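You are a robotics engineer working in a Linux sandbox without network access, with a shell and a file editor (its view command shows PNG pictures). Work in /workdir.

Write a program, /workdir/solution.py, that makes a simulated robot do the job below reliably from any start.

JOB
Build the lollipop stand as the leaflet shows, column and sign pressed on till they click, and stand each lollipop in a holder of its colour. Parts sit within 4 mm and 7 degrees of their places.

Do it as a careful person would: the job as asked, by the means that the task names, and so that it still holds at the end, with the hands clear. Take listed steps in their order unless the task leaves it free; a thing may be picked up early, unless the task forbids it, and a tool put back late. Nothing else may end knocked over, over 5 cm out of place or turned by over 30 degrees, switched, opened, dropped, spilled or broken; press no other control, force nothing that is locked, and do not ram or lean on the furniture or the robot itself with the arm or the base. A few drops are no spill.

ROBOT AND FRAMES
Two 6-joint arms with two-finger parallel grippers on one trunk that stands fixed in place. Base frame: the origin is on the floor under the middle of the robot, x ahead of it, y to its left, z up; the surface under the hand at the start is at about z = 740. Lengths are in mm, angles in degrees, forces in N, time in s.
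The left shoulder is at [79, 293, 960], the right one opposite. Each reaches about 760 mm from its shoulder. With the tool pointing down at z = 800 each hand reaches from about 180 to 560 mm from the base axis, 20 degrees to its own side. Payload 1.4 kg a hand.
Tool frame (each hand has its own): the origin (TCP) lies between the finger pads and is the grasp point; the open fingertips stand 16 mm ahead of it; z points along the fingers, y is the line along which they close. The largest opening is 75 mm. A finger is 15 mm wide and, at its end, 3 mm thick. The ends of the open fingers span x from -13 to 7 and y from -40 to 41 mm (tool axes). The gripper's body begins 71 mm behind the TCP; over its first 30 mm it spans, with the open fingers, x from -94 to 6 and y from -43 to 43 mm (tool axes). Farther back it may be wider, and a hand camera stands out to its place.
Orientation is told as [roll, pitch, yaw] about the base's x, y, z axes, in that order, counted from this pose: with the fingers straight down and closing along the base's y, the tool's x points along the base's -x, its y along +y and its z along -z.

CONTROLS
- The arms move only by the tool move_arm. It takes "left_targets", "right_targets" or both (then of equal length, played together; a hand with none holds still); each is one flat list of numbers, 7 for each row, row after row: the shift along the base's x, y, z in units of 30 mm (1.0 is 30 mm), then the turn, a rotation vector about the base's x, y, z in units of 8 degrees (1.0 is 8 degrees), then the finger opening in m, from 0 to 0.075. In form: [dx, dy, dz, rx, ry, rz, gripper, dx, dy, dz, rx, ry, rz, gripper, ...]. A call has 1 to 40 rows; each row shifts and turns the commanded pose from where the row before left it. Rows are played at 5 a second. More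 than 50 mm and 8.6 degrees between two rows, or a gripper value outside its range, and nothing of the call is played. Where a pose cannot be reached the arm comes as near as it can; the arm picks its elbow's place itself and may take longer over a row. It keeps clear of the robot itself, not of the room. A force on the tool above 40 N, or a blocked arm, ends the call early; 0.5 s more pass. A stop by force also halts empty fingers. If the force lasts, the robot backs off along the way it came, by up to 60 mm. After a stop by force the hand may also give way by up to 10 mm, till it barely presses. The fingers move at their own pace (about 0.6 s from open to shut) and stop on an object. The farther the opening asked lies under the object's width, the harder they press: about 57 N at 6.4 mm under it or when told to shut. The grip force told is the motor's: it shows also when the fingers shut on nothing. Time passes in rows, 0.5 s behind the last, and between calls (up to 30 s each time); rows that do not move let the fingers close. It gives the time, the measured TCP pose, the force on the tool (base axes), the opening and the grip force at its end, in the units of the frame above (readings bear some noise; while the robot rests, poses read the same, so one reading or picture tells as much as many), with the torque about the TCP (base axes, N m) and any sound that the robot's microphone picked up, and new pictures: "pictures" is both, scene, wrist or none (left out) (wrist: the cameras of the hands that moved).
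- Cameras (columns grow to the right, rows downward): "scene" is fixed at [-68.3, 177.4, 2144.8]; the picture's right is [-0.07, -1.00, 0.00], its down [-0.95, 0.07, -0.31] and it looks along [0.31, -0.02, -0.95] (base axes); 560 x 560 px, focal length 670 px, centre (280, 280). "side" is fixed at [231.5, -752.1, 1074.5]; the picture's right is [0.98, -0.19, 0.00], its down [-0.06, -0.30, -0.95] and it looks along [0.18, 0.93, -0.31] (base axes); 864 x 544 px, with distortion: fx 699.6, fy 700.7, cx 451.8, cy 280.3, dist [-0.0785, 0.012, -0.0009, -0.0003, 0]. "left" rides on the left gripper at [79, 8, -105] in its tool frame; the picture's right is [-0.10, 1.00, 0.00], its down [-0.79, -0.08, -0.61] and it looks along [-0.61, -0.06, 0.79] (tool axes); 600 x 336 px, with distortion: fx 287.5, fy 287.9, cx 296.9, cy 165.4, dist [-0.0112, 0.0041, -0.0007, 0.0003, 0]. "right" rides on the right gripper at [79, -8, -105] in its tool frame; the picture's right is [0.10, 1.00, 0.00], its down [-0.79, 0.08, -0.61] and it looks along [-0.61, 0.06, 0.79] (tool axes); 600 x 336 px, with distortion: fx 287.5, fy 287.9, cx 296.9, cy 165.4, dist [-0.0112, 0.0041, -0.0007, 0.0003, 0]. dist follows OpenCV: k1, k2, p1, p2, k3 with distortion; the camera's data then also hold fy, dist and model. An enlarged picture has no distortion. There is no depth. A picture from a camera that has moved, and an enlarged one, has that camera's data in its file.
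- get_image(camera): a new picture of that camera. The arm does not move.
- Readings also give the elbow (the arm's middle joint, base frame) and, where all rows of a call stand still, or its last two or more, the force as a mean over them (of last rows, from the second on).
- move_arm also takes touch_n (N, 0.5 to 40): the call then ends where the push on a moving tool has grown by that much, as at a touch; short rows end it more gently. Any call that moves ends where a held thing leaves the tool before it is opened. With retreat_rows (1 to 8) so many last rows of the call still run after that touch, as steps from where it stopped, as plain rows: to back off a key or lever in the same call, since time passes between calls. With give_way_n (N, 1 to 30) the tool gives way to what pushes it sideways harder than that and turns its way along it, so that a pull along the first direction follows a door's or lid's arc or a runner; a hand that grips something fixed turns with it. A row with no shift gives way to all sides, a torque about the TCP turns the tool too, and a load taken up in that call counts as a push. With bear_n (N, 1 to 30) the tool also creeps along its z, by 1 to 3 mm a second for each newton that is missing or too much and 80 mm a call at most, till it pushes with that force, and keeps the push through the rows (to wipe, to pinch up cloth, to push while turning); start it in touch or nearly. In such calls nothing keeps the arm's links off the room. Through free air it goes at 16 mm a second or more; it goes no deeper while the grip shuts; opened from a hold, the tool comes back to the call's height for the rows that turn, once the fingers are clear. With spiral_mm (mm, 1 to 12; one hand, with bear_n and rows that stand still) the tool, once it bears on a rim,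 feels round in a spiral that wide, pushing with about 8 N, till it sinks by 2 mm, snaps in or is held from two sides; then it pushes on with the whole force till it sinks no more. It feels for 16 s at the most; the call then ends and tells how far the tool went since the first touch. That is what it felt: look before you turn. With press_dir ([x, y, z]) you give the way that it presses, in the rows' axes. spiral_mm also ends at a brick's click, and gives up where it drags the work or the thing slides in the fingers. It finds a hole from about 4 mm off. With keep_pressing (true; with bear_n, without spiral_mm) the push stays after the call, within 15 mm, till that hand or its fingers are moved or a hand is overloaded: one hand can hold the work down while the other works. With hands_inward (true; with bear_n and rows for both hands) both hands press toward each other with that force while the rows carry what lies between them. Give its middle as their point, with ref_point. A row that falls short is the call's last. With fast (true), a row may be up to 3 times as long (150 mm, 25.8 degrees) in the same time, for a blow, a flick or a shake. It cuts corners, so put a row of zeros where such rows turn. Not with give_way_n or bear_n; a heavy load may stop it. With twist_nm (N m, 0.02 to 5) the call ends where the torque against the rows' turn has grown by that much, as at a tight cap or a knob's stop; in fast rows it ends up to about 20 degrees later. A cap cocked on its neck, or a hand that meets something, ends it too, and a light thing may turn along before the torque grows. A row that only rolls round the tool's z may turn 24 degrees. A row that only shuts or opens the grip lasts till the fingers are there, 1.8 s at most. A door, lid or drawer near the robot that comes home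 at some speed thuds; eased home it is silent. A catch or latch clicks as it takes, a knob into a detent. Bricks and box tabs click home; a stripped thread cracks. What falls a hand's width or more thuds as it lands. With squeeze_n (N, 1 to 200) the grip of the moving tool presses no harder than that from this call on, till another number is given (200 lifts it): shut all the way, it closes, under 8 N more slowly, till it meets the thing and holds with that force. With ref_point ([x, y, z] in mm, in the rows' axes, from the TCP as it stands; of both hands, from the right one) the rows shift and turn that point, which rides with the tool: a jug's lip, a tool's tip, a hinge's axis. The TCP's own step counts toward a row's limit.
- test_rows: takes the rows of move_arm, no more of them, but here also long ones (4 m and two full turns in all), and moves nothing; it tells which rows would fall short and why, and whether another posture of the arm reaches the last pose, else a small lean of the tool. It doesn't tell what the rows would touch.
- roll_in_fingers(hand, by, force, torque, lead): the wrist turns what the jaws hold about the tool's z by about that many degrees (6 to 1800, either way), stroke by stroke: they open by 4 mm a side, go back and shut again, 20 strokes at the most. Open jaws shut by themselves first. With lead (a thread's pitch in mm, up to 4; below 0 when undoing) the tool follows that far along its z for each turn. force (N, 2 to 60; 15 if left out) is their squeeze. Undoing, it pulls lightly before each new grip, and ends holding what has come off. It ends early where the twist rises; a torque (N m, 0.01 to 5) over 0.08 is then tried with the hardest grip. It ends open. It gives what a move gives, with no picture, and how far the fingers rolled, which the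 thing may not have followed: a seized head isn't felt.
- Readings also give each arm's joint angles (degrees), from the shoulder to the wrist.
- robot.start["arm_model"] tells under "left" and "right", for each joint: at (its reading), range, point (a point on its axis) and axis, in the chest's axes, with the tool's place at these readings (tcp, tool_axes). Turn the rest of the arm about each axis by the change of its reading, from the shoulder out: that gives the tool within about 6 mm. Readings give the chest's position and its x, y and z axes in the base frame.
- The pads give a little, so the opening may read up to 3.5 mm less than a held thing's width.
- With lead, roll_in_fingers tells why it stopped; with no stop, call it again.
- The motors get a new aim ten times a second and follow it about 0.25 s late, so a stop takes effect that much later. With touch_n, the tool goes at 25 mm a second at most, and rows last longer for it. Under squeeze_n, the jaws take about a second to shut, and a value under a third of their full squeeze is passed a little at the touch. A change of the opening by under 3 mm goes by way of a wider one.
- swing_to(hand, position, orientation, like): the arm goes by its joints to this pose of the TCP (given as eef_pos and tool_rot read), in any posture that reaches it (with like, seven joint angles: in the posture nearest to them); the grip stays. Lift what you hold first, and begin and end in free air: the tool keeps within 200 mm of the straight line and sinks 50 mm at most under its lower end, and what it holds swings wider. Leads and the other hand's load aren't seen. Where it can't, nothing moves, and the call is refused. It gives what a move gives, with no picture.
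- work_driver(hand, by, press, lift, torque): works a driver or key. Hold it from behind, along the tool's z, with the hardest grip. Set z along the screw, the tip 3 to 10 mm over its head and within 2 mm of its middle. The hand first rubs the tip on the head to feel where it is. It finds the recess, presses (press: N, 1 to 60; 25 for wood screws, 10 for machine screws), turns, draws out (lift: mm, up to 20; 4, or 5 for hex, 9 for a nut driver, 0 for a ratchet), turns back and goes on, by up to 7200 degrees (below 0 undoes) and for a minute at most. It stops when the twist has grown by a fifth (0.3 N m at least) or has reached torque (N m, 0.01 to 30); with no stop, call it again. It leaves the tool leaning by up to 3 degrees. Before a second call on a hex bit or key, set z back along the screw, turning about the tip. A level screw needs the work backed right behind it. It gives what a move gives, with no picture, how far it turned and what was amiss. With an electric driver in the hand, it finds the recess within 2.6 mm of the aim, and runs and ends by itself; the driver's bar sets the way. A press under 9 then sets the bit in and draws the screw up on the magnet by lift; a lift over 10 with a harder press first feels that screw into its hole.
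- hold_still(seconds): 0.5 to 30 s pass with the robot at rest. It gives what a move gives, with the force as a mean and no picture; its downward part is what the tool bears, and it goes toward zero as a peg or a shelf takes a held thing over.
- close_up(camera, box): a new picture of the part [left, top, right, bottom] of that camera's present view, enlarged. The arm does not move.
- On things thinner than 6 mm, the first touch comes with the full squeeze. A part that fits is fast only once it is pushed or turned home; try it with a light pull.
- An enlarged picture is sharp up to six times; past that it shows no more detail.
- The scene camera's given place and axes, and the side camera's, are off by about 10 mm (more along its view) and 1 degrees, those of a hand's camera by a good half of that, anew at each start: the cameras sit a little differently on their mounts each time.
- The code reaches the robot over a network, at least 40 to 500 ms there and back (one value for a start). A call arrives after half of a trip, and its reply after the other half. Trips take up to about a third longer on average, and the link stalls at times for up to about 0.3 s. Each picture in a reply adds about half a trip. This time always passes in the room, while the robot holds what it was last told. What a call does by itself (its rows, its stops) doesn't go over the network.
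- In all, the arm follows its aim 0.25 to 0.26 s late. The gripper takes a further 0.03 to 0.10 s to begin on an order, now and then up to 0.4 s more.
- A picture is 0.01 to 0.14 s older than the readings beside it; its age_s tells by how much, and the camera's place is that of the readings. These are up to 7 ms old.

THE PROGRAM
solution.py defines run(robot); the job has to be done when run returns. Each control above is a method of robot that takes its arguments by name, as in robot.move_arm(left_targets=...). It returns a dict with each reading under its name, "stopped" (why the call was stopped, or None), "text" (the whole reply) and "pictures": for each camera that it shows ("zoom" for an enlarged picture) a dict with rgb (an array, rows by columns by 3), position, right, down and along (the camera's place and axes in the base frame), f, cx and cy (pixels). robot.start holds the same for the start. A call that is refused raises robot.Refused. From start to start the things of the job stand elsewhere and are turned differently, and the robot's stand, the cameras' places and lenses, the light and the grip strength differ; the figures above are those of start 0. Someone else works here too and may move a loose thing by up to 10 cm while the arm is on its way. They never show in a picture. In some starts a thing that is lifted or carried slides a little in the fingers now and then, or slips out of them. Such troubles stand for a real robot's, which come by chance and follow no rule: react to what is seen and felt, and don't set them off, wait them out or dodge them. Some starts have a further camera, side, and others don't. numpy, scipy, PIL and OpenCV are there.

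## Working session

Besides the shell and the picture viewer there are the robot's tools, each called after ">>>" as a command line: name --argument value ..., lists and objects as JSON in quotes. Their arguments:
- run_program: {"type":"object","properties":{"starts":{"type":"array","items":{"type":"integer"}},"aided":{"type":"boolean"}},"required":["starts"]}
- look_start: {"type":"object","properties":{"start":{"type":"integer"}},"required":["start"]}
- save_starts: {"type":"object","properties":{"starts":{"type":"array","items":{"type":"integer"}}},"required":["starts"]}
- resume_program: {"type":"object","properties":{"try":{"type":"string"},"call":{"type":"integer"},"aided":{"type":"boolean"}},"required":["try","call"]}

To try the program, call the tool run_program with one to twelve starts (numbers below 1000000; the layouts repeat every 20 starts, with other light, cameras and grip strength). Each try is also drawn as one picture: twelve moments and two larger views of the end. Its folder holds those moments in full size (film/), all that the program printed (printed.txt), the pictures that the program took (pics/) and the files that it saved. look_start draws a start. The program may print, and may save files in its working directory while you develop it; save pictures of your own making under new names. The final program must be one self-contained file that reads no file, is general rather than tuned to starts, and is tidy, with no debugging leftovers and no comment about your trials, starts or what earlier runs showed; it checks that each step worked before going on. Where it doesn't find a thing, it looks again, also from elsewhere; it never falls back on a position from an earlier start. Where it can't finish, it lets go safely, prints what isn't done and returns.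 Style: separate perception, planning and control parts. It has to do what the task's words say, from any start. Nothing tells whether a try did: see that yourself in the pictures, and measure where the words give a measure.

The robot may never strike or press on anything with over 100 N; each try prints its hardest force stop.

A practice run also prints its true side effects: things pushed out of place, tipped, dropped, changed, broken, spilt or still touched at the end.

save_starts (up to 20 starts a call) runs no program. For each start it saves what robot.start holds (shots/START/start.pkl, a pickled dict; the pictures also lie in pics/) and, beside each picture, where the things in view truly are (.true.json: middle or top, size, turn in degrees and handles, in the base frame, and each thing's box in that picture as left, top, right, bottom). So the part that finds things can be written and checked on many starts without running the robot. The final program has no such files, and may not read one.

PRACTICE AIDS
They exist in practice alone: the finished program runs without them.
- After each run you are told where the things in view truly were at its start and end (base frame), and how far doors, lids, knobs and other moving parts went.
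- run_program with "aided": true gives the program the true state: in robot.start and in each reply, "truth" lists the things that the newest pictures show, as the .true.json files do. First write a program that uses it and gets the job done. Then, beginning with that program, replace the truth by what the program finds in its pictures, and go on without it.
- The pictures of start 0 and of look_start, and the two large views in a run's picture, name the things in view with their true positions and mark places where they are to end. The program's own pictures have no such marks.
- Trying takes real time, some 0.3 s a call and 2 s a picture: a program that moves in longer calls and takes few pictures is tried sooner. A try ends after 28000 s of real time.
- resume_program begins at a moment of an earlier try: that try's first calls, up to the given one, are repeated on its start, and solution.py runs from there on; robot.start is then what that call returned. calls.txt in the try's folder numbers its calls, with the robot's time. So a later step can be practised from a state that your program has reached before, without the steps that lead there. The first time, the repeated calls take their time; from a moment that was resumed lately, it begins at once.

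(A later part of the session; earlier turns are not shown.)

View /workdir/view/scenes0.png

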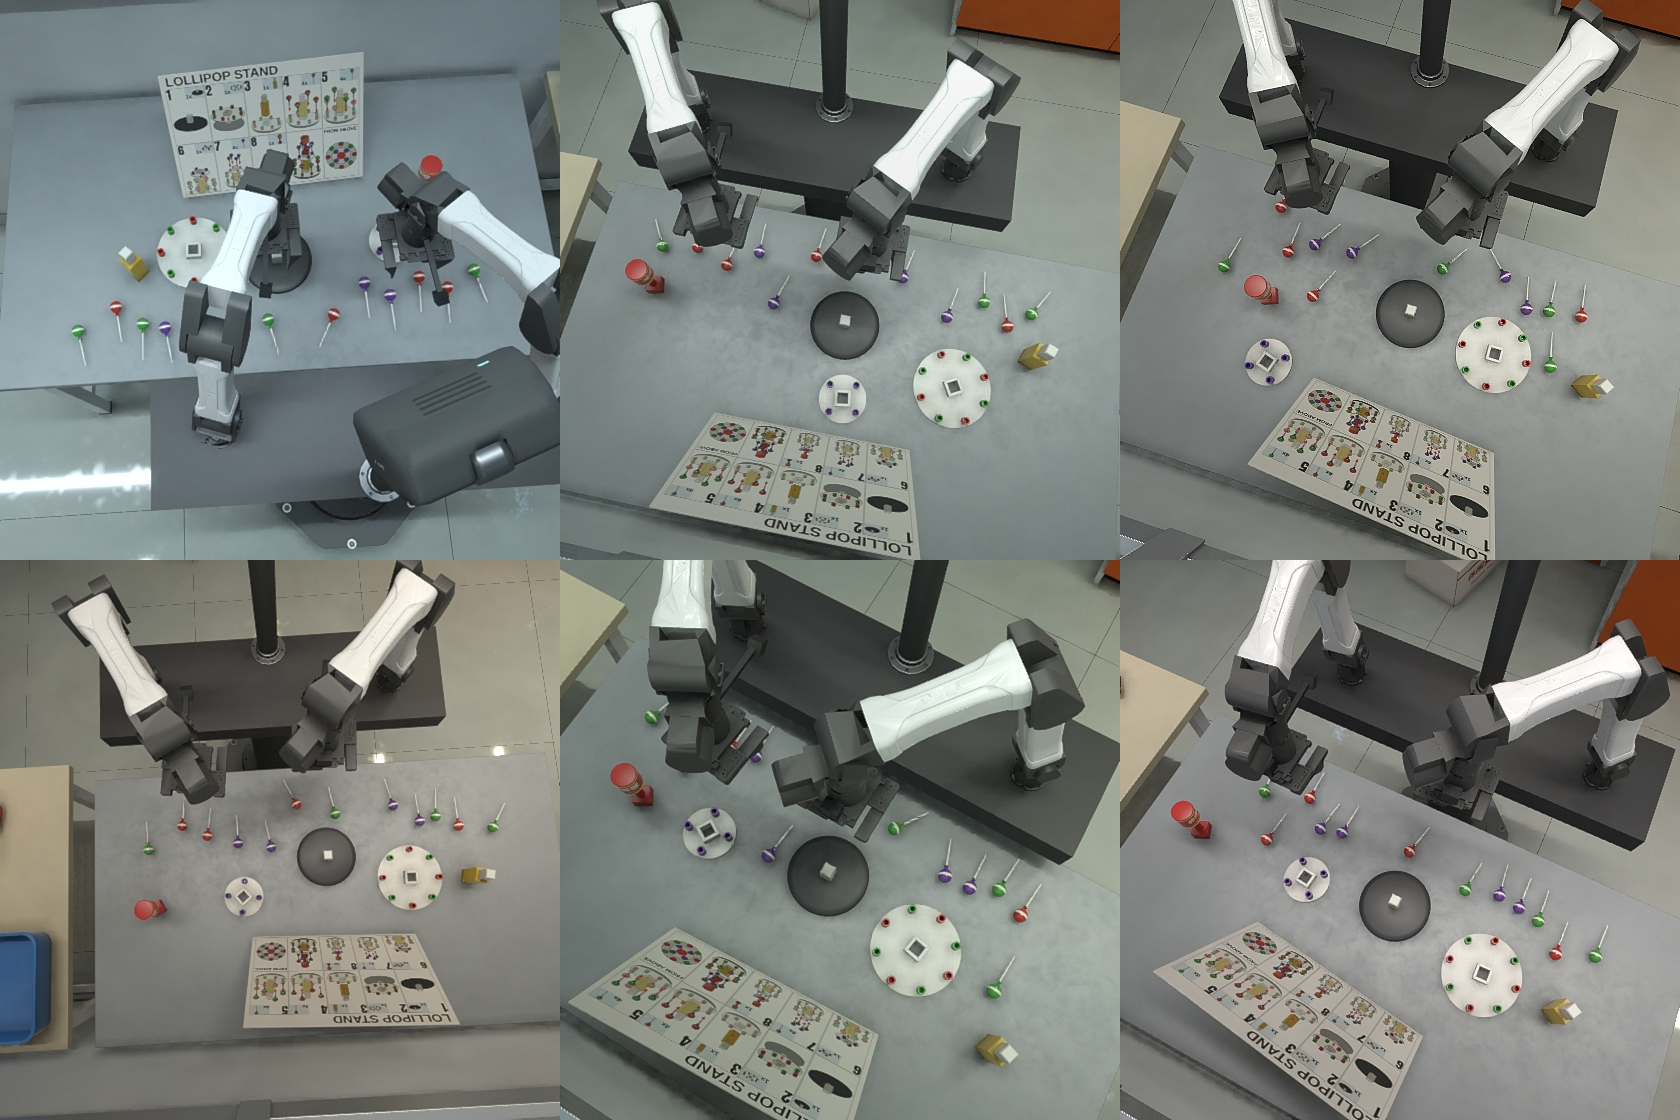

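View /workdir/view/scenes6.png

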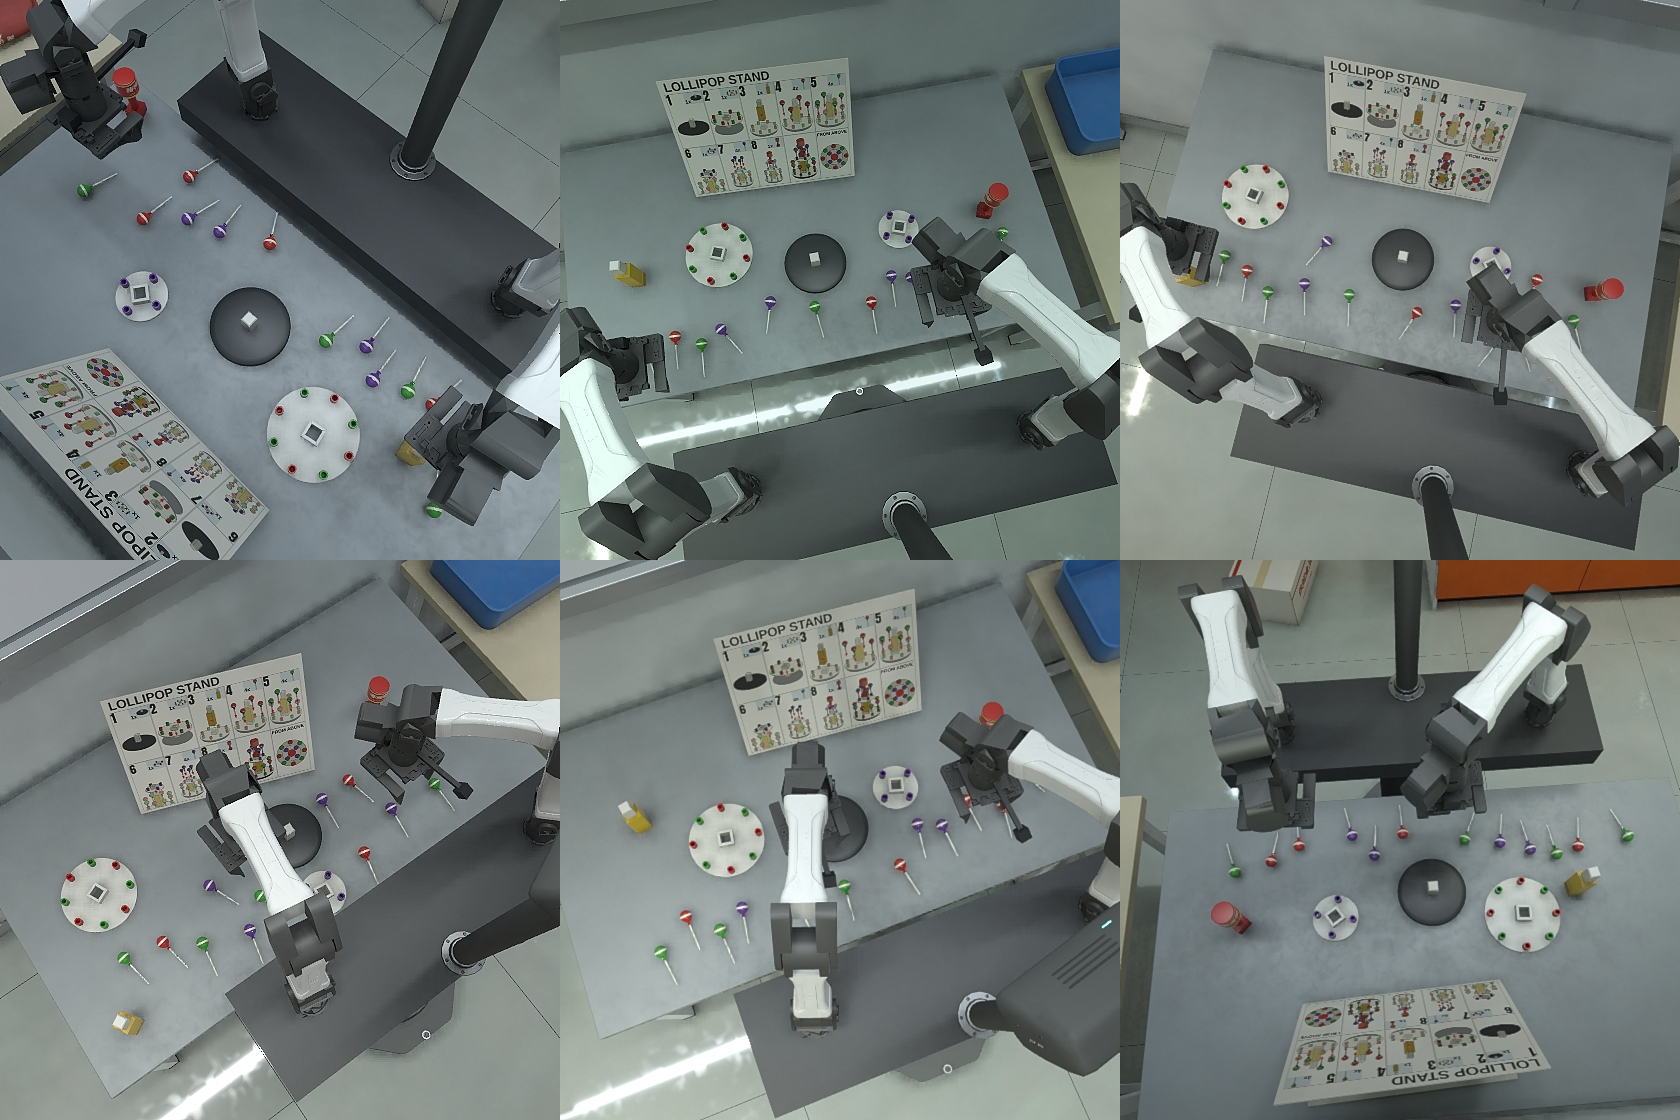

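View /workdir/view/leaf_side.png

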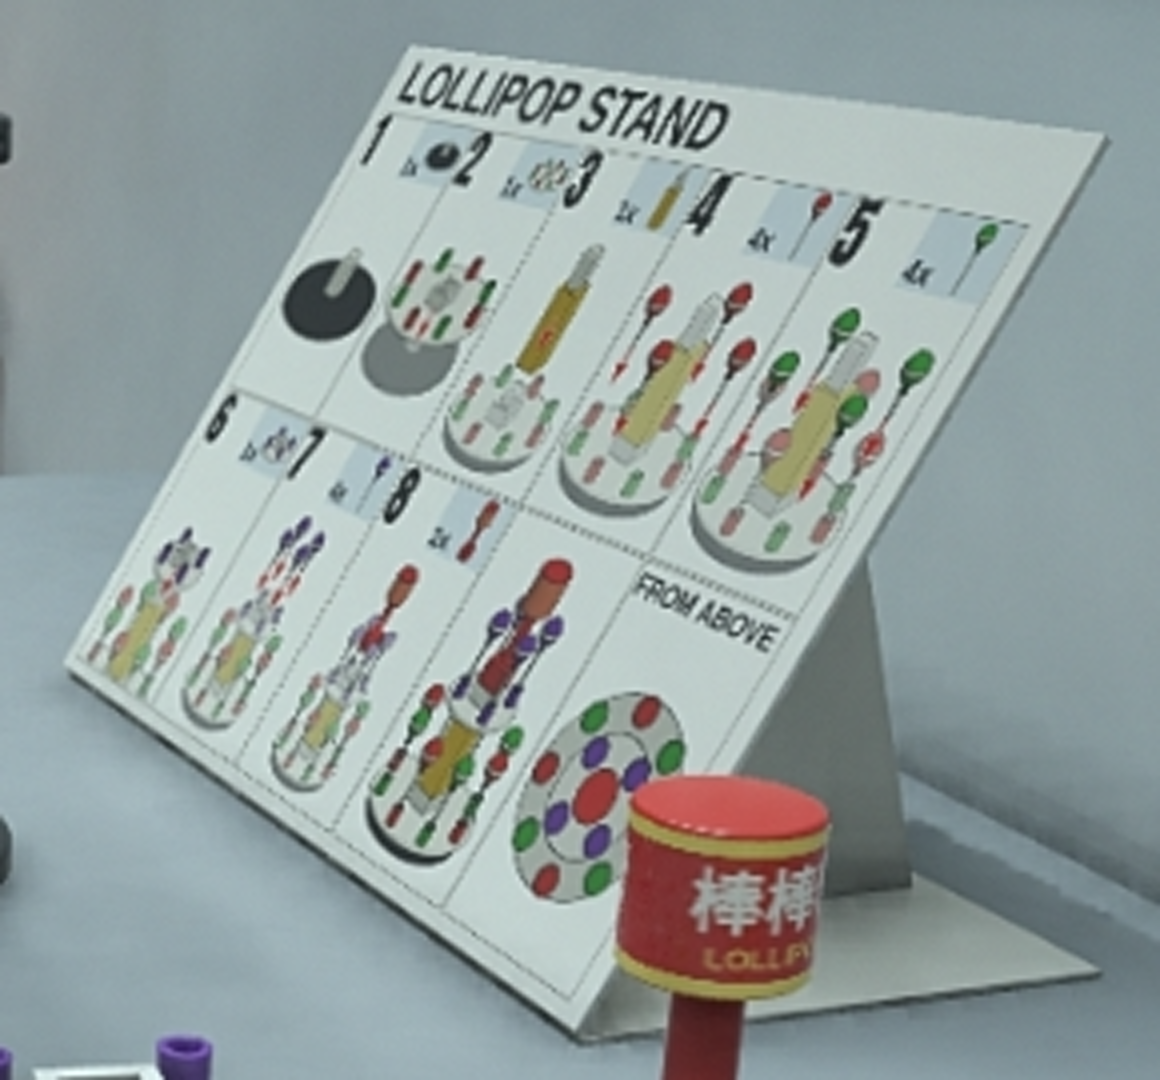

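```bash
cd /workdir; cat > solution.py <<'E'
import numpy as np, pickle
def run(robot):
    print([k for k in robot.start])
    print([a for a in dir(robot) if not a.startswith('_')])
    out=[]
    def z(cam,box):
        r=robot.close_up(camera=cam,box=box)
        p=r['pictures']['zoom']
        print(cam,box,{k:(v if k!='rgb' else v.shape) for k,v in p.items()}, r.get('clock'), list(r))
        out.append(r)
    z('scene',[150,45,370,205])
    z('scene',[260,50,370,190])
    z('scene',[150,60,270,200])
    z('side',[480,335,610,420])
    z('side',[640,275,760,425])
    z('side',[400,185,540,335])
    z('side',[420,440,545,520])
    z('left',[360,45,510,185])
    z('left',[210,35,355,175])
    z('left',[500,50,600,150])
    z('left',[0,195,110,300])
    z('right',[225,100,315,185])
    z('right',[80,0,180,100])
    r=robot.get_image(camera='left'); print(r['text']); print(r.get('truth'))
    pickle.dump(out,open('zooms.pkl','wb'))
E
```

```text
(no output)
```

>>> run_program --starts '[0]' --aided true

```text
start 0: the program ran to its end; ended at 3 s after 14 calls; force stops 0; side effects: none; picture: runs/002_start0/film.png
truly, at the start (base frame, mm): large stand tier middle [467.0, 355.0, 752.0], turned -90.0 degrees; small stand tier middle [464.0, -91.0, 752.0], turned 174.0 degrees; cherry lollipop middle [341.0, -138.0, 748.0], turned -92.0 degrees; apple lollipop middle [266.0, 191.0, 748.0], turned -76.0 degrees; cherry lollipop middle [316.0, 525.0, 748.0], turned -82.0 degrees; apple lollipop middle [268.0, 605.0, 748.0], turned -78.0 degrees; cherry lollipop middle [272.0, 70.0, 748.0], turned -118.0 degrees; apple lollipop middle [274.0, 471.0, 748.0], turned -91.0 degrees; cherry lollipop middle [312.0, -197.0, 748.0], turned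 -91.0 degrees; apple lollipop middle [350.0, -271.0, 748.0], turned -74.0 degrees; grape lollipop middle [304.0, -73.0, 748.0], turned -87.0 degrees; grape lollipop middle [291.0, 338.0, 748.0], turned -56.0 degrees; grape lollipop middle [335.0, -20.0, 748.0], turned -87.0 degrees; grape lollipop middle [263.0, 417.0, 748.0], turned -81.0 degrees; stand column middle [429.0, 482.0, 806.0], turned 46.0 degrees; stand sign middle [588.0, -174.0, 802.0], turned 106.0 degrees
truly, at the end (base frame, mm): large stand tier middle [467.0, 355.0, 752.0], turned -90.0 degrees; small stand tier middle [464.0, -91.0, 752.0], turned 174.0 degrees; cherry lollipop middle [341.0, -138.0, 748.0], turned -92.0 degrees; apple lollipop middle [266.0, 191.0, 748.0], turned -76.0 degrees; cherry lollipop middle [316.0, 525.0, 748.0], turned -82.0 degrees; apple lollipop middle [268.0, 605.0, 748.0], turned -78.0 degrees; cherry lollipop middle [272.0, 70.0, 748.0], turned -118.0 degrees; apple lollipop middle [274.0, 471.0, 748.0], turned -91.0 degrees; cherry lollipop middle [312.0, -197.0, 748.0], turned -91.0 degrees; apple lollipop middle [350.0, -271.0, 748.0], turned -74.0 degrees; grape lollipop middle [304.0, -73.0, 748.0], turned -87.0 degrees; grape lollipop middle [291.0, 338.0, 748.0], turned -56.0 degrees; grape lollipop middle [335.0, -20.0, 748.0], turned -87.0 degrees; grape lollipop middle [263.0, 417.0, 748.0], turned -81.0 degrees; stand column middle [429.0, 482.0, 806.0], turned 46.0 degrees; stand sign middle [588.0, -174.0, 802.0], turned 106.0 degrees
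948.5, 'cx': 853.5, 'cy': 547.7, 'age_s': 0.036, 'rgb': (332, 600, 3)} None ['stopped', 'text', '3.30 times; it has an f, cx and cy of its own', 'truth', 'pictures']
taken
[{'name': 'large stand tier', 'centre': [467.0, 355.0, 752.0], 'size': [170.0, 170.0, 24.0], 'yaw': -90.0, 'tilt': 0, 'foot_top_z': [740.0, 764.0]}, {'name': 'small stand tier', 'centre': [464.0, -91.0, 752.0], 'size': [104.0, 104.0, 24.0], 'yaw': 174.0, 'tilt': 0, 'foot_top_z': [740.0, 764.0]}, {'name': 'cherry lollipop', 'centre': [341.0, -138.0, 748.0], 'size': [25.0, 25.0, 93.0], 'yaw': -92.0, 'tilt': 82, 'foot_top_z': [729.0, 767.0]}, {'name': 'apple lollipop', 'centre': [266.0, 191.0, 748.0], 'size': [25.0, 25.0, 93.0], 'yaw': -76.0, 'tilt': 82, 'foot_top_z': [729.0, 767.0]}, {'name': 'cherry lollipop', 'centre': [316.0, 525.0, 748.0], 'size': [25.0, 25.0, 93.0], 'yaw': -82.0, 'tilt': 82, 'foot_top_z': [729.0, 767.0]}, {'name': 'apple lollipop', 'centre': [268.0, 605.0, 748.0], 'size': [25.0, 25.0, 93.0], 'yaw': -78.0, 'tilt': 82, 'foot_top_z': [729.0, 767.0]}, {'name': 'cherry lollipop', 'centre': [272.0, 70.0, 748.0], 'size': [25.0, 25.0, 93.0], 'yaw': -118.0, 'tilt': 82, 'foot_top_z': [729.0, 767.0]}, {'name': 'apple lollipop', 'centre': [274.0, 471.0, 748.0], 'size': [25.0, 25.0, 93.0], 'yaw': -91.0, 'tilt': 82, 'foot_top_z': [729.0, 767.0]}, {'name': 'cherry lollipop', 'centre': [312.0, -197.0, 748.0], 'size': [25.0, 25.0, 93.0], 'yaw': -91.0, 'tilt': 82, 'foot_top_z': [729.0, 767.0]}, {'name': 'apple lollipop', 'centre': [350.0, -271.0, 748.0], 'size': [25.0, 25.0, 93.0], 'yaw': -74.0, 'tilt': 82, 'foot_top_z': [729.0, 767.0]}, {'name': 'grape lollipop', 'centre': [304.0, -73.0, 748.0], 'size': [25.0, 25.0, 93.0], 'yaw': -87.0, 'tilt': 82, 'foot_top_z': [729.0, 767.0]}, {'name': 'grape lollipop',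 'centre': [291.0, 338.0, 748.0], 'size': [25.0, 25.0, 93.0], 'yaw': -56.0, 'tilt': 82, 'foot_top_z': [729.0, 767.0]}, {'name': 'grape lollipop', 'centre': [335.0, -20.0, 748.0], 'size': [25.0, 25.0, 93.0], 'yaw': -87.0, 'tilt': 82, 'foot_top_z': [729.0, 767.0]}, {'name': 'grape lollipop', 'centre': [263.0, 417.0, 748.0], 'size': [25.0, 25.0, 93.0], 'yaw': -81.0, 'tilt': 82, 'foot_top_z': [729.0, 767.0]}, {'name': 'stand column', 'centre': [429.0, 482.0, 806.0], 'size': [34.0, 34.0, 132.0], 'yaw': 46.0, 'tilt': 0, 'foot_top_z': [740.0, 872.0]}, {'name': 'stand sign', 'centre': [588.0, -174.0, 802.0], 'size': [46.0, 46.0, 124.0], 'yaw': 106.0, 'tilt': 0, 'foot_top_z': [740.0, 864.0]}]
```

```bash
cd /workdir; ls runs/002_start0 runs/002_start0/pics; cut -c1-330 runs/002_start0/printed.txt | head -8; cat runs/002_start0/calls.txt | head -5; python3 -c "
import pickle,cv2,numpy as np
o=pickle.load(open('runs/002_start0/zooms.pkl','rb'))
ims=[r['pictures']['zoom']['rgb'] for r in o]
print([i.shape for i in ims])
def mont(ims,W,name):
    rows=[];cur=[];w=0
    for i in ims:
        if w+i.shape[1]>W and cur: rows.append(cur);cur=[];w=0
        cur.append(i);w+=i.shape[1]
    rows.append(cur)
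    H=sum(max(i.shape[0] for i in r) for r in rows)
    M=np.zeros((H,W,3),np.uint8);y=0
    for r in rows:
        x=0
        for i in r: M[y:y+i.shape[0],x:x+i.shape[1]]=i;x+=i.shape[1]
        y+=max(i.shape[0] for i in r)
    cv2.imwrite(name,M[...,::-1])
mont(ims[:3],1600,'view/a.png');mont(ims[3:7],1730,'view/b.png');mont(ims[7:],1500,'view/c.png')
"
```

```text
runs/002_start0:
calls.txt
film
film.png
pics
printed.txt
solution.py
zooms.pkl

runs/002_start0/pics:
000_left.json
000_left.png
000_right.json
000_right.png
000_scene.json
000_scene.png
000_side.json
000_side.png
001_zoom.json
001_zoom.png
002_zoom.json
002_zoom.png
003_zoom.json
003_zoom.png
004_zoom.json
004_zoom.png
005_zoom.json
005_zoom.png
006_zoom.json
006_zoom.png
007_zoom.json
007_zoom.png
008_zoom.json
008_zoom.png
009_zoom.json
009_zoom.png
010_zoom.json
010_zoom.png
011_zoom.json
011_zoom.png
012_zoom.json
012_zoom.png
013_zoom.json
013_zoom.png
014_left.json
014_left.png
['stopped', 'text', 'clock', 'left_eef_pos', 'left_tool_rot', 'left_wrist_force', 'left_torque', 'left_opening', 'left_grip_force', 'left_joint angles', 'left_elbow', 'right_eef_pos', 'right_tool_rot', 'right_wrist_force', 'right_torque', 'right_opening', 'right_grip_force', 'right_joint angles', 'right_elbow', 'chest position',
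['Refused', 'start']
scene [150, 45, 370, 205] {'position': array([ -68.3,  177.4, 2144.8]), 'right': array([-0.0741, -0.9973,  0.    ]), 'down': array([-0.9479,  0.0704, -0.3108]), 'along': array([ 0.3099, -0.023 , -0.9505]), 'f': 1704.5, 'cx': 330.9, 'cy': 674.5, 'age_s': 0.115, 'rgb': (560, 560, 3)} None ['stopped', 'text', '2.55 times; it has an
scene [260, 50, 370, 190] {'position': array([ -68.3,  177.4, 2144.8]), 'right': array([-0.0741, -0.9973,  0.    ]), 'down': array([-0.9479,  0.0704, -0.3108]), 'along': array([ 0.3099, -0.023 , -0.9505]), 'f': 2678.4, 'cx': 140.0, 'cy': 920.0, 'age_s': 0.058, 'rgb': (560, 560, 3)} None ['stopped', 'text', '4.00 times; it has an
scene [150, 60, 270, 200] {'position': array([ -68.3,  177.4, 2144.8]), 'right': array([-0.0741, -0.9973,  0.    ]), 'down': array([-0.9479,  0.0704, -0.3108]), 'along': array([ 0.3099, -0.023 , -0.9505]), 'f': 2678.4, 'cx': 560.0, 'cy': 880.0, 'age_s': 0.078, 'rgb': (560, 560, 3)} None ['stopped', 'text', '4.00 times; it has an
side [480, 335, 610, 420] {'position': array([ 231.5, -752.1, 1074.5]), 'right': array([ 0.9814, -0.192 ,  0.    ]), 'down': array([-0.0587, -0.3001, -0.9521]), 'along': array([ 0.1828,  0.9344, -0.3057]), 'f': 4427.5, 'cx': -162.0, 'cy': -346.1, 'age_s': 0.084, 'rgb': (544, 864, 3)} None ['stopped', 'text', '6.33 times; it has 
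side [640, 275, 760, 425] {'position': array([ 231.5, -752.1, 1074.5]), 'right': array([ 0.9814, -0.192 ,  0.    ]), 'down': array([-0.0587, -0.3001, -0.9521]), 'along': array([ 0.1828,  0.9344, -0.3057]), 'f': 2491.9, 'cx': -465.1, 'cy': 18.6, 'age_s': 0.083, 'rgb': (544, 864, 3)} None ['stopped', 'text', '3.56 times; it has an
side [400, 185, 540, 335] {'position': array([ 231.5, -752.1, 1074.5]), 'right': array([ 0.9814, -0.192 ,  0.    ]), 'down': array([-0.0587, -0.3001, -0.9521]), 'along': array([ 0.1828,  0.9344, -0.3057]), 'f': 2535.5, 'cx': 365.7, 'cy': 345.4, 'age_s': 0.093, 'rgb': (544, 864, 3)} None ['stopped', 'text', '3.62 times; it has an
1 0.1 s close_up
2 0.3 s close_up
3 0.6 s close_up
4 0.8 s close_up
5 1.0 s close_up
[(560, 560, 3), (560, 560, 3), (560, 560, 3), (544, 864, 3), (544, 864, 3), (544, 864, 3), (544, 864, 3), (332, 600, 3), (332, 600, 3), (332, 600, 3), (332, 600, 3), (332, 600, 3), (332, 600, 3)]
```

View /workdir/view/a.png

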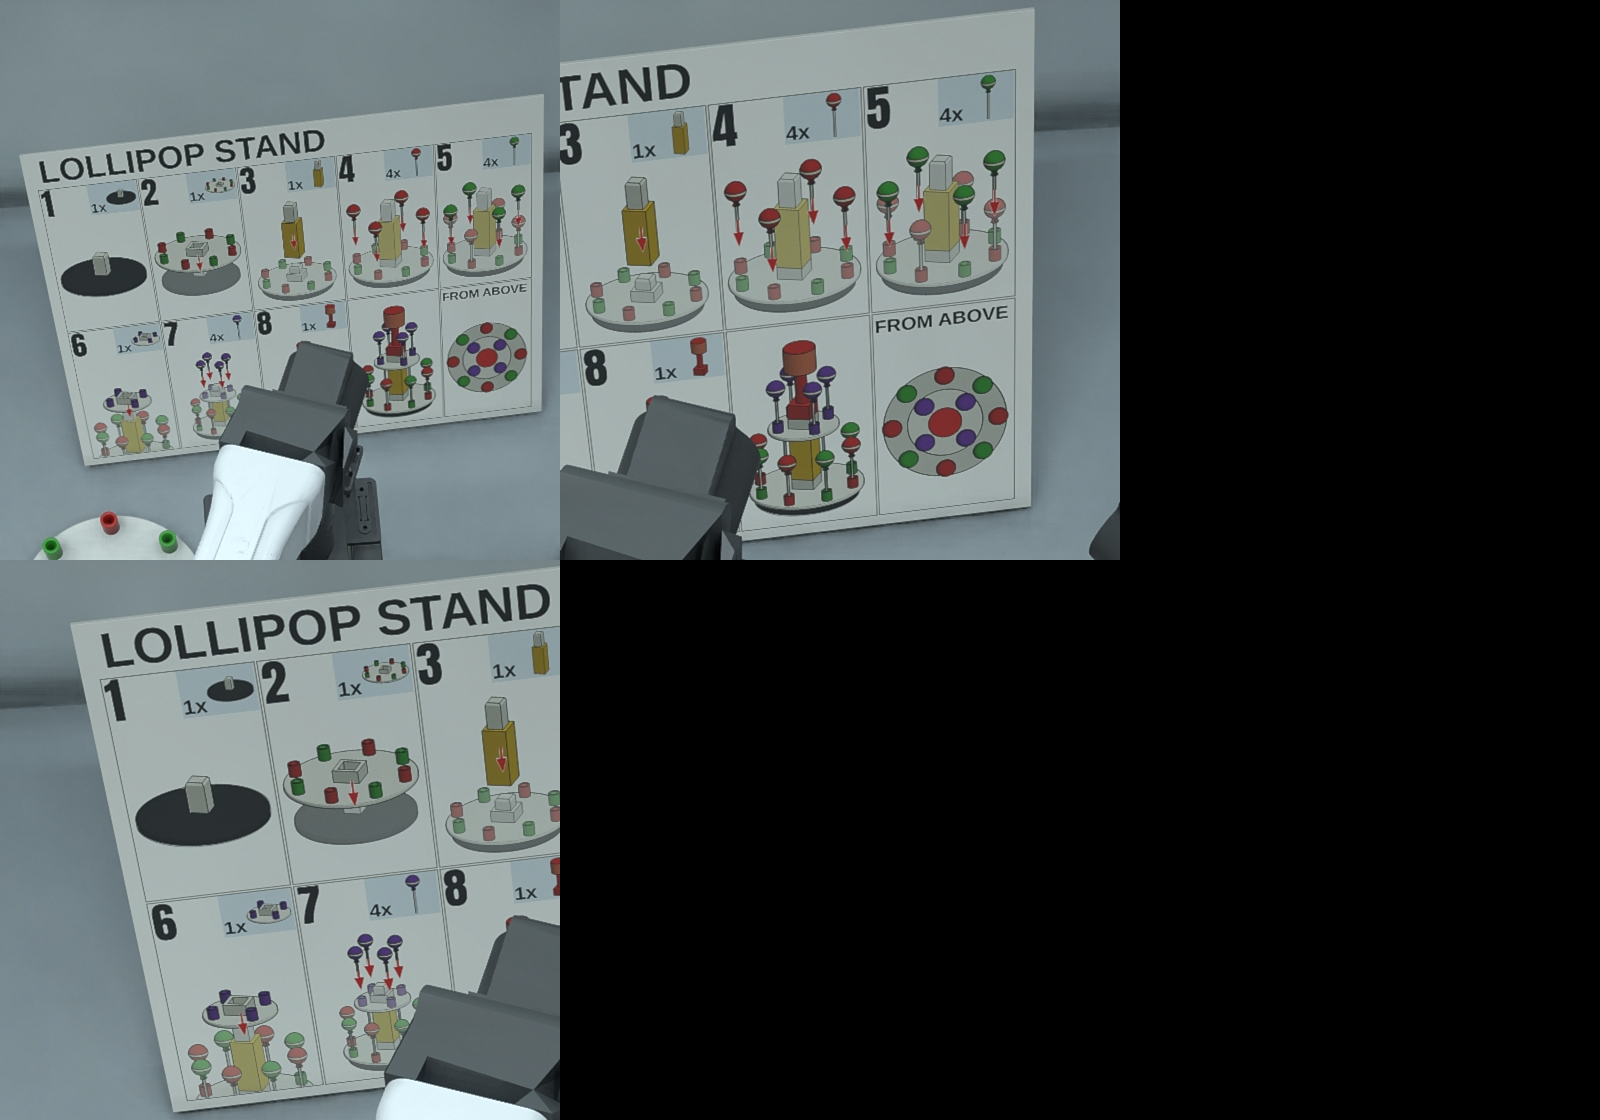

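View /workdir/view/b.png

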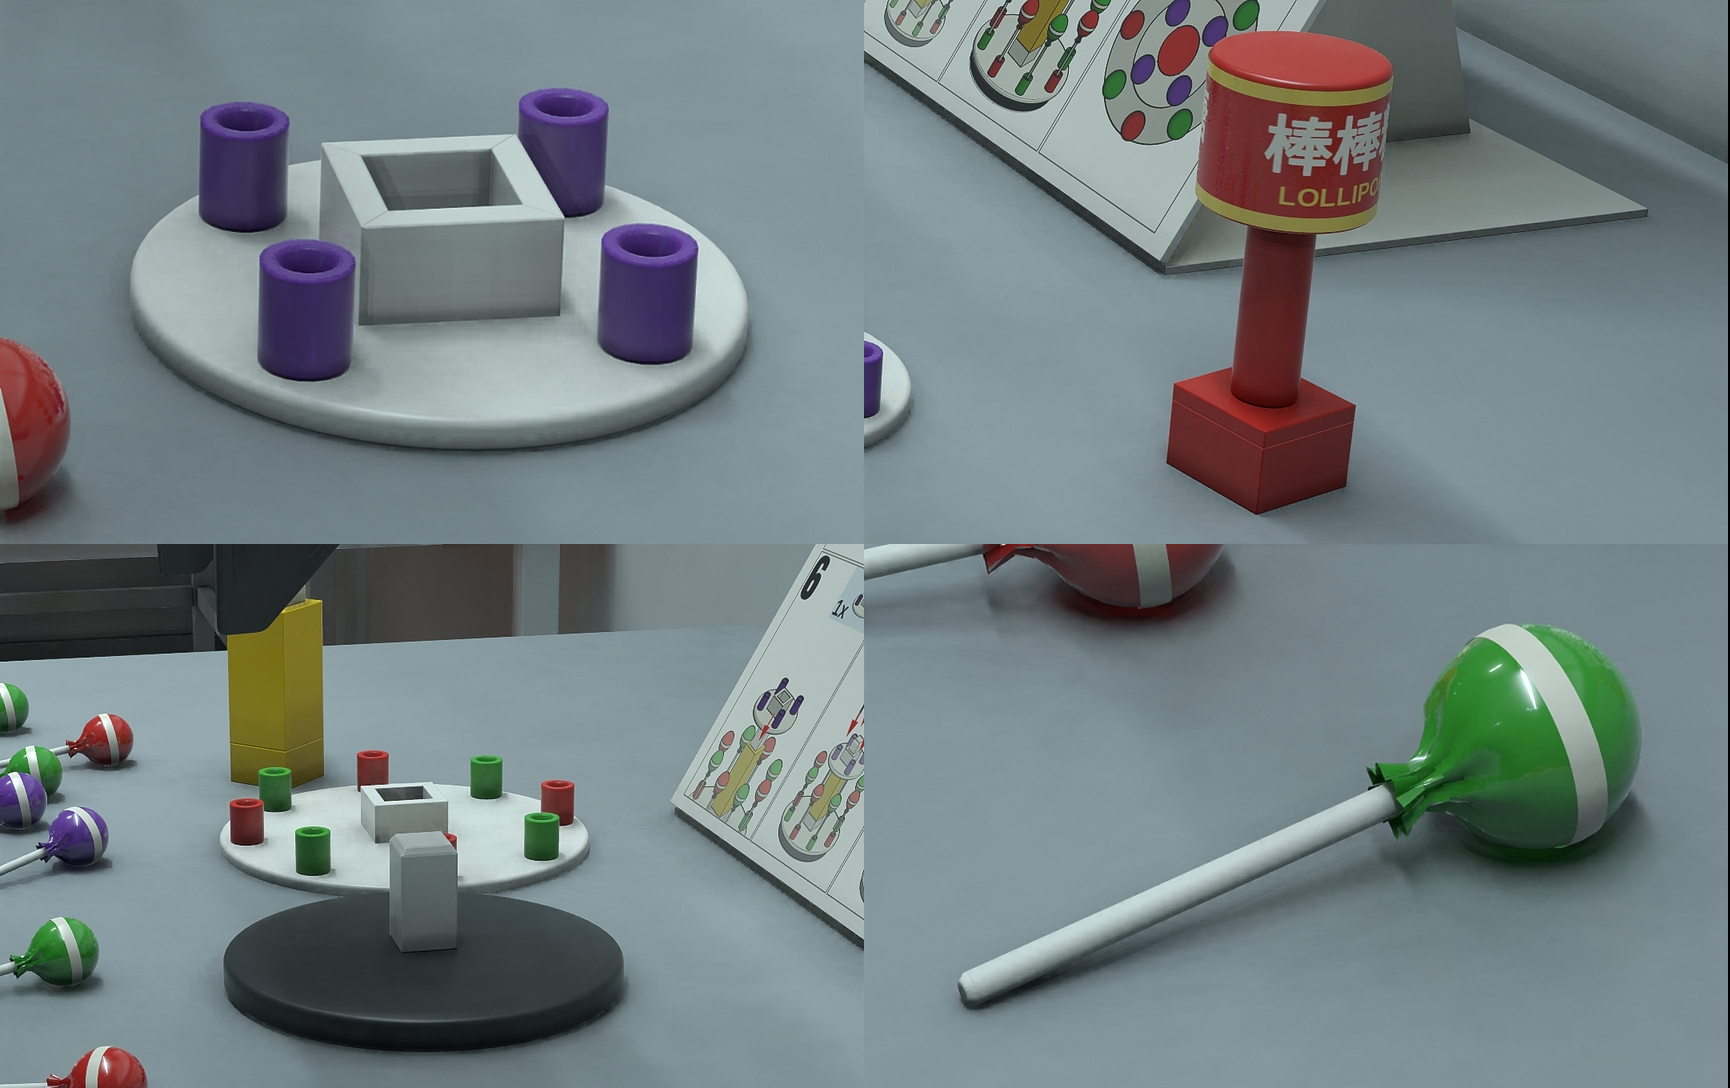

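View /workdir/view/c.png

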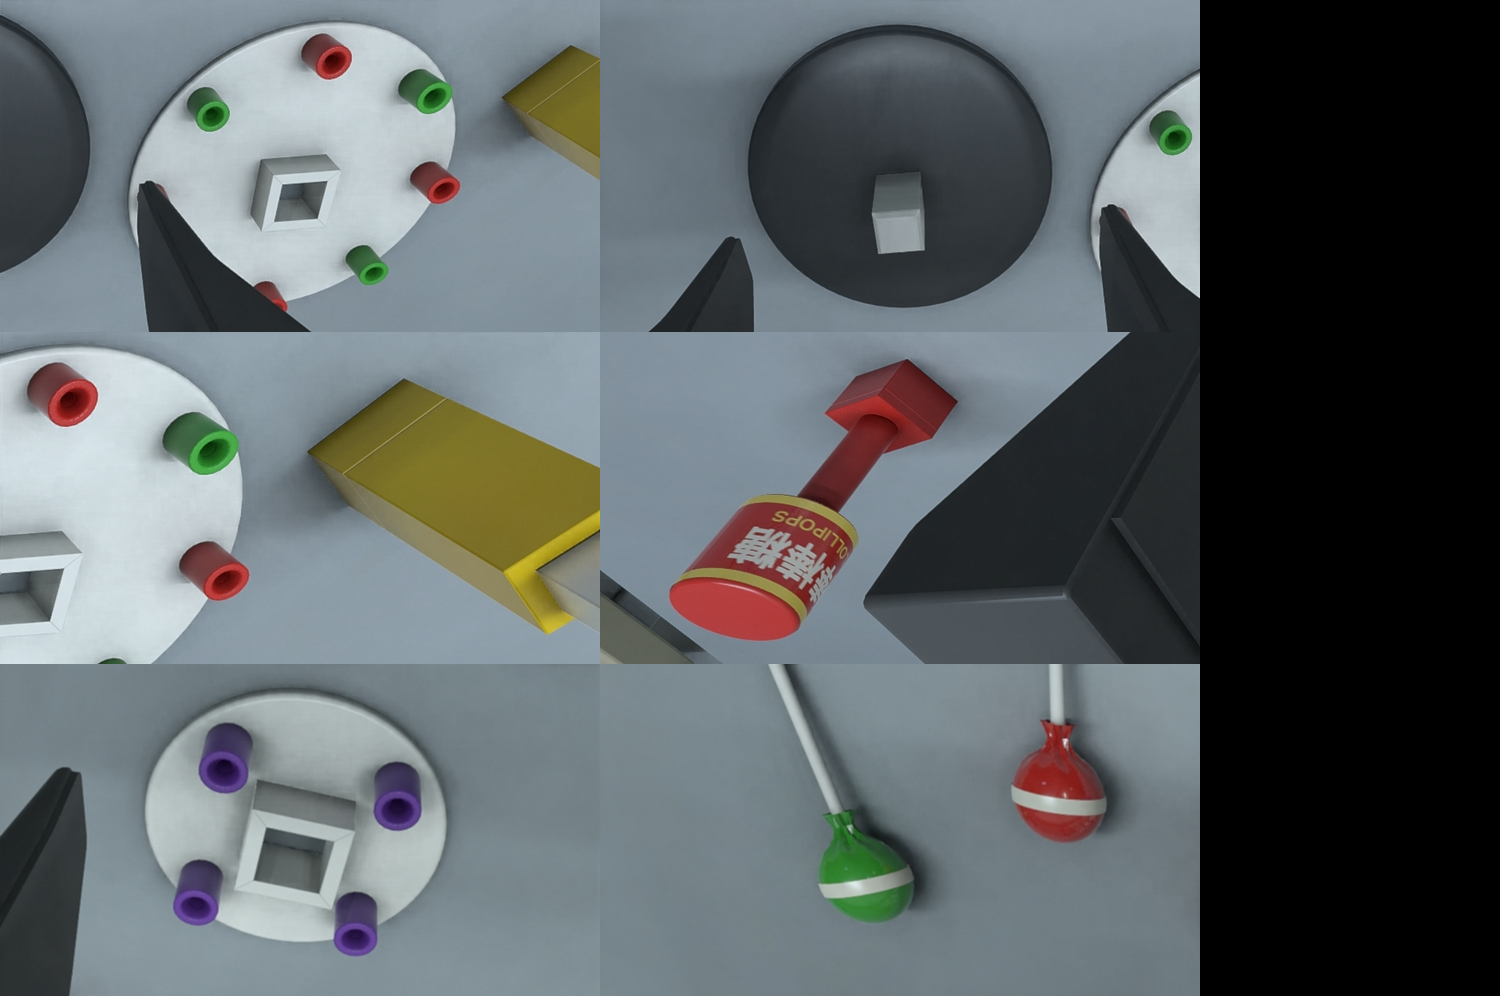

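```bash
cd /workdir; cat > dev/kin0.py <<'E'
import pickle, numpy as np, cv2
from scipy.spatial.transform import Rotation as Rot
np.set_printoptions(precision=2,suppress=True,linewidth=200)
def screw(a,p,t):
    R=Rot.from_rotvec(np.array(a)/np.linalg.norm(a)*np.radians(t)).as_matrix(); T=np.eye(4); T[:3,:3]=R; T[:3,3]=p-R@p; return T
for s in [0,5,8]:
  d=pickle.load(open(f'shots/{s}/start.pkl','rb'))
  for side in ['left','right']:
    m=d['arm_model'][side]; idx=[0,1,3,4,5,6]; z=[0,0,0,90,0,90,0]
    T=np.eye(4); out=[]
    for i in idx:
        p=np.array(m['point'][i]); a=np.array(m['axis'][i])
        out.append((T[:3,:3]@p+T[:3,3],T[:3,:3]@a))
        T=T@screw(a,p,z[i]-m['at'][i])
    M=np.eye(4); M[:3,:3]=np.array(m['tool_axes']).T; M[:3,3]=m['tcp']
    print(s,side,' | '.join(f'{p}{a}' for p,a in out)); print('   ',(T@M)[:3].T.ravel())
ims=[]
for s in range(20):
    d=pickle.load(open(f'shots/{s}/start.pkl','rb'))
    ims.append(cv2.resize(d['pictures']['side']['rgb'],(432,272),interpolation=cv2.INTER_AREA))
cv2.imwrite('view/sides.png',np.vstack([np.hstack(ims[i:i+4]) for i in range(0,20,4)])[...,::-1])
for s in range(0,20,3):
    d=pickle.load(open(f'shots/{s}/start.pkl','rb')); p=d['pictures']['left']; print(p['f'],p['cx'],p['cy'],p['dist'],p['rgb'].shape, d['pictures']['scene'].get('dist'))
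E
python3 dev/kin0.py
```

```text
0 left [ 60.  300.  -40.9][ 0.  0. -1.] | [ 79.99 299.99  -0.  ][0. 1. 0.] | [ 80.   299.99 263.96][ 0.  1. -0.] | [325.02 299.99 323.96][0. 1. 0.] | [399.02 299.93 363.45][ 0. -0.  1.] | [434.32 299.97 323.95][-1.  0.  0.]
    [ -0.     0.    -1.     0.     1.     0.     1.    -0.    -0.   565.32 300.02 279.94]
0 right [  60.  -300.   -40.9][0. 0. 1.] | [  80.03 -299.98    0.  ][0. 1. 0.] | [  79.98 -299.96  263.96][0. 1. 0.] | [ 324.99 -299.98  324.03][0. 1. 0.] | [ 399.03 -299.99  363.55][ 0. -0. -1.] | [ 434.29 -300.04  324.06][ 1. -0. -0.]
    [   0.     -0.     -1.      0.      1.     -0.      1.     -0.     -0.    565.3  -300.09  279.98]
5 left [ 60.  300.  -40.9][ 0.  0. -1.] | [ 80.01 299.99  -0.  ][-0.  1.  0.] | [ 80.   299.94 264.  ][-0.  1.  0.] | [324.95 299.99 324.01][-0.  1.  0.] | [398.94 299.97 363.54][-0. -0.  1.] | [434.25 299.99 324.06][-1. -0. -0.]
    [  0.    -0.    -1.    -0.     1.     0.     1.     0.     0.   565.28 300.04 280.12]
5 right [  60.  -300.   -40.9][0. 0. 1.] | [  79.96 -299.95    0.  ][-0.  1.  0.] | [  79.97 -299.94  264.02][-0.  1.  0.] | [ 325.03 -299.94  324.  ][-0.  1. -0.] | [ 399.03 -299.97  363.5 ][-0. -0. -1.] | [ 434.34 -300.01  323.97][ 1. -0. -0.]
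    [  -0.     -0.     -1.      0.      1.     -0.      1.     -0.     -0.    565.3  -300.03  279.96]
8 left [ 60.  300.  -40.9][ 0.  0. -1.] | [ 80.02 300.01   0.  ][0. 1. 0.] | [ 80.   300.   263.97][ 0.  1. -0.] | [324.97 300.01 324.03][ 0.  1. -0.] | [399.05 299.96 363.58][0. 0. 1.] | [434.28 299.98 324.07][-1. -0.  0.]
    [ -0.    -0.    -1.    -0.     1.    -0.     1.     0.    -0.   565.33 299.99 280.08]
8 right [  60.  -300.   -40.9][0. 0. 1.] | [  80.01 -299.98   -0.  ][-0.  1.  0.] | [  79.99 -299.93  263.97][-0.  1.  0.] | [ 325.   -299.94  324.  ][-0.  1.  0.] | [ 398.97 -299.97  363.49][ 0.  0. -1.] | [ 434.3  -299.94  324.02][1. 0. 0.]
    [   0.      0.     -1.     -0.      1.      0.      1.      0.      0.    565.29 -299.99  280.06]
287.5 296.9 165.4 [-0.01  0.   -0.    0.    0.  ] (336, 600, 3) None
287.5 296.9 165.4 [-0.01  0.   -0.    0.    0.  ] (336, 600, 3) None
287.5 296.9 165.4 [-0.01  0.   -0.    0.    0.  ] (336, 600, 3) None
287.5 296.9 165.4 [-0.01  0.   -0.    0.    0.  ] (336, 600, 3) None
287.5 296.9 165.4 [-0.01  0.   -0.    0.    0.  ] (336, 600, 3) None
287.5 296.9 165.4 [-0.01  0.   -0.    0.    0.  ] (336, 600, 3) None
287.5 296.9 165.4 [-0.01  0.   -0.    0.    0.  ] (336, 600, 3) None
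```

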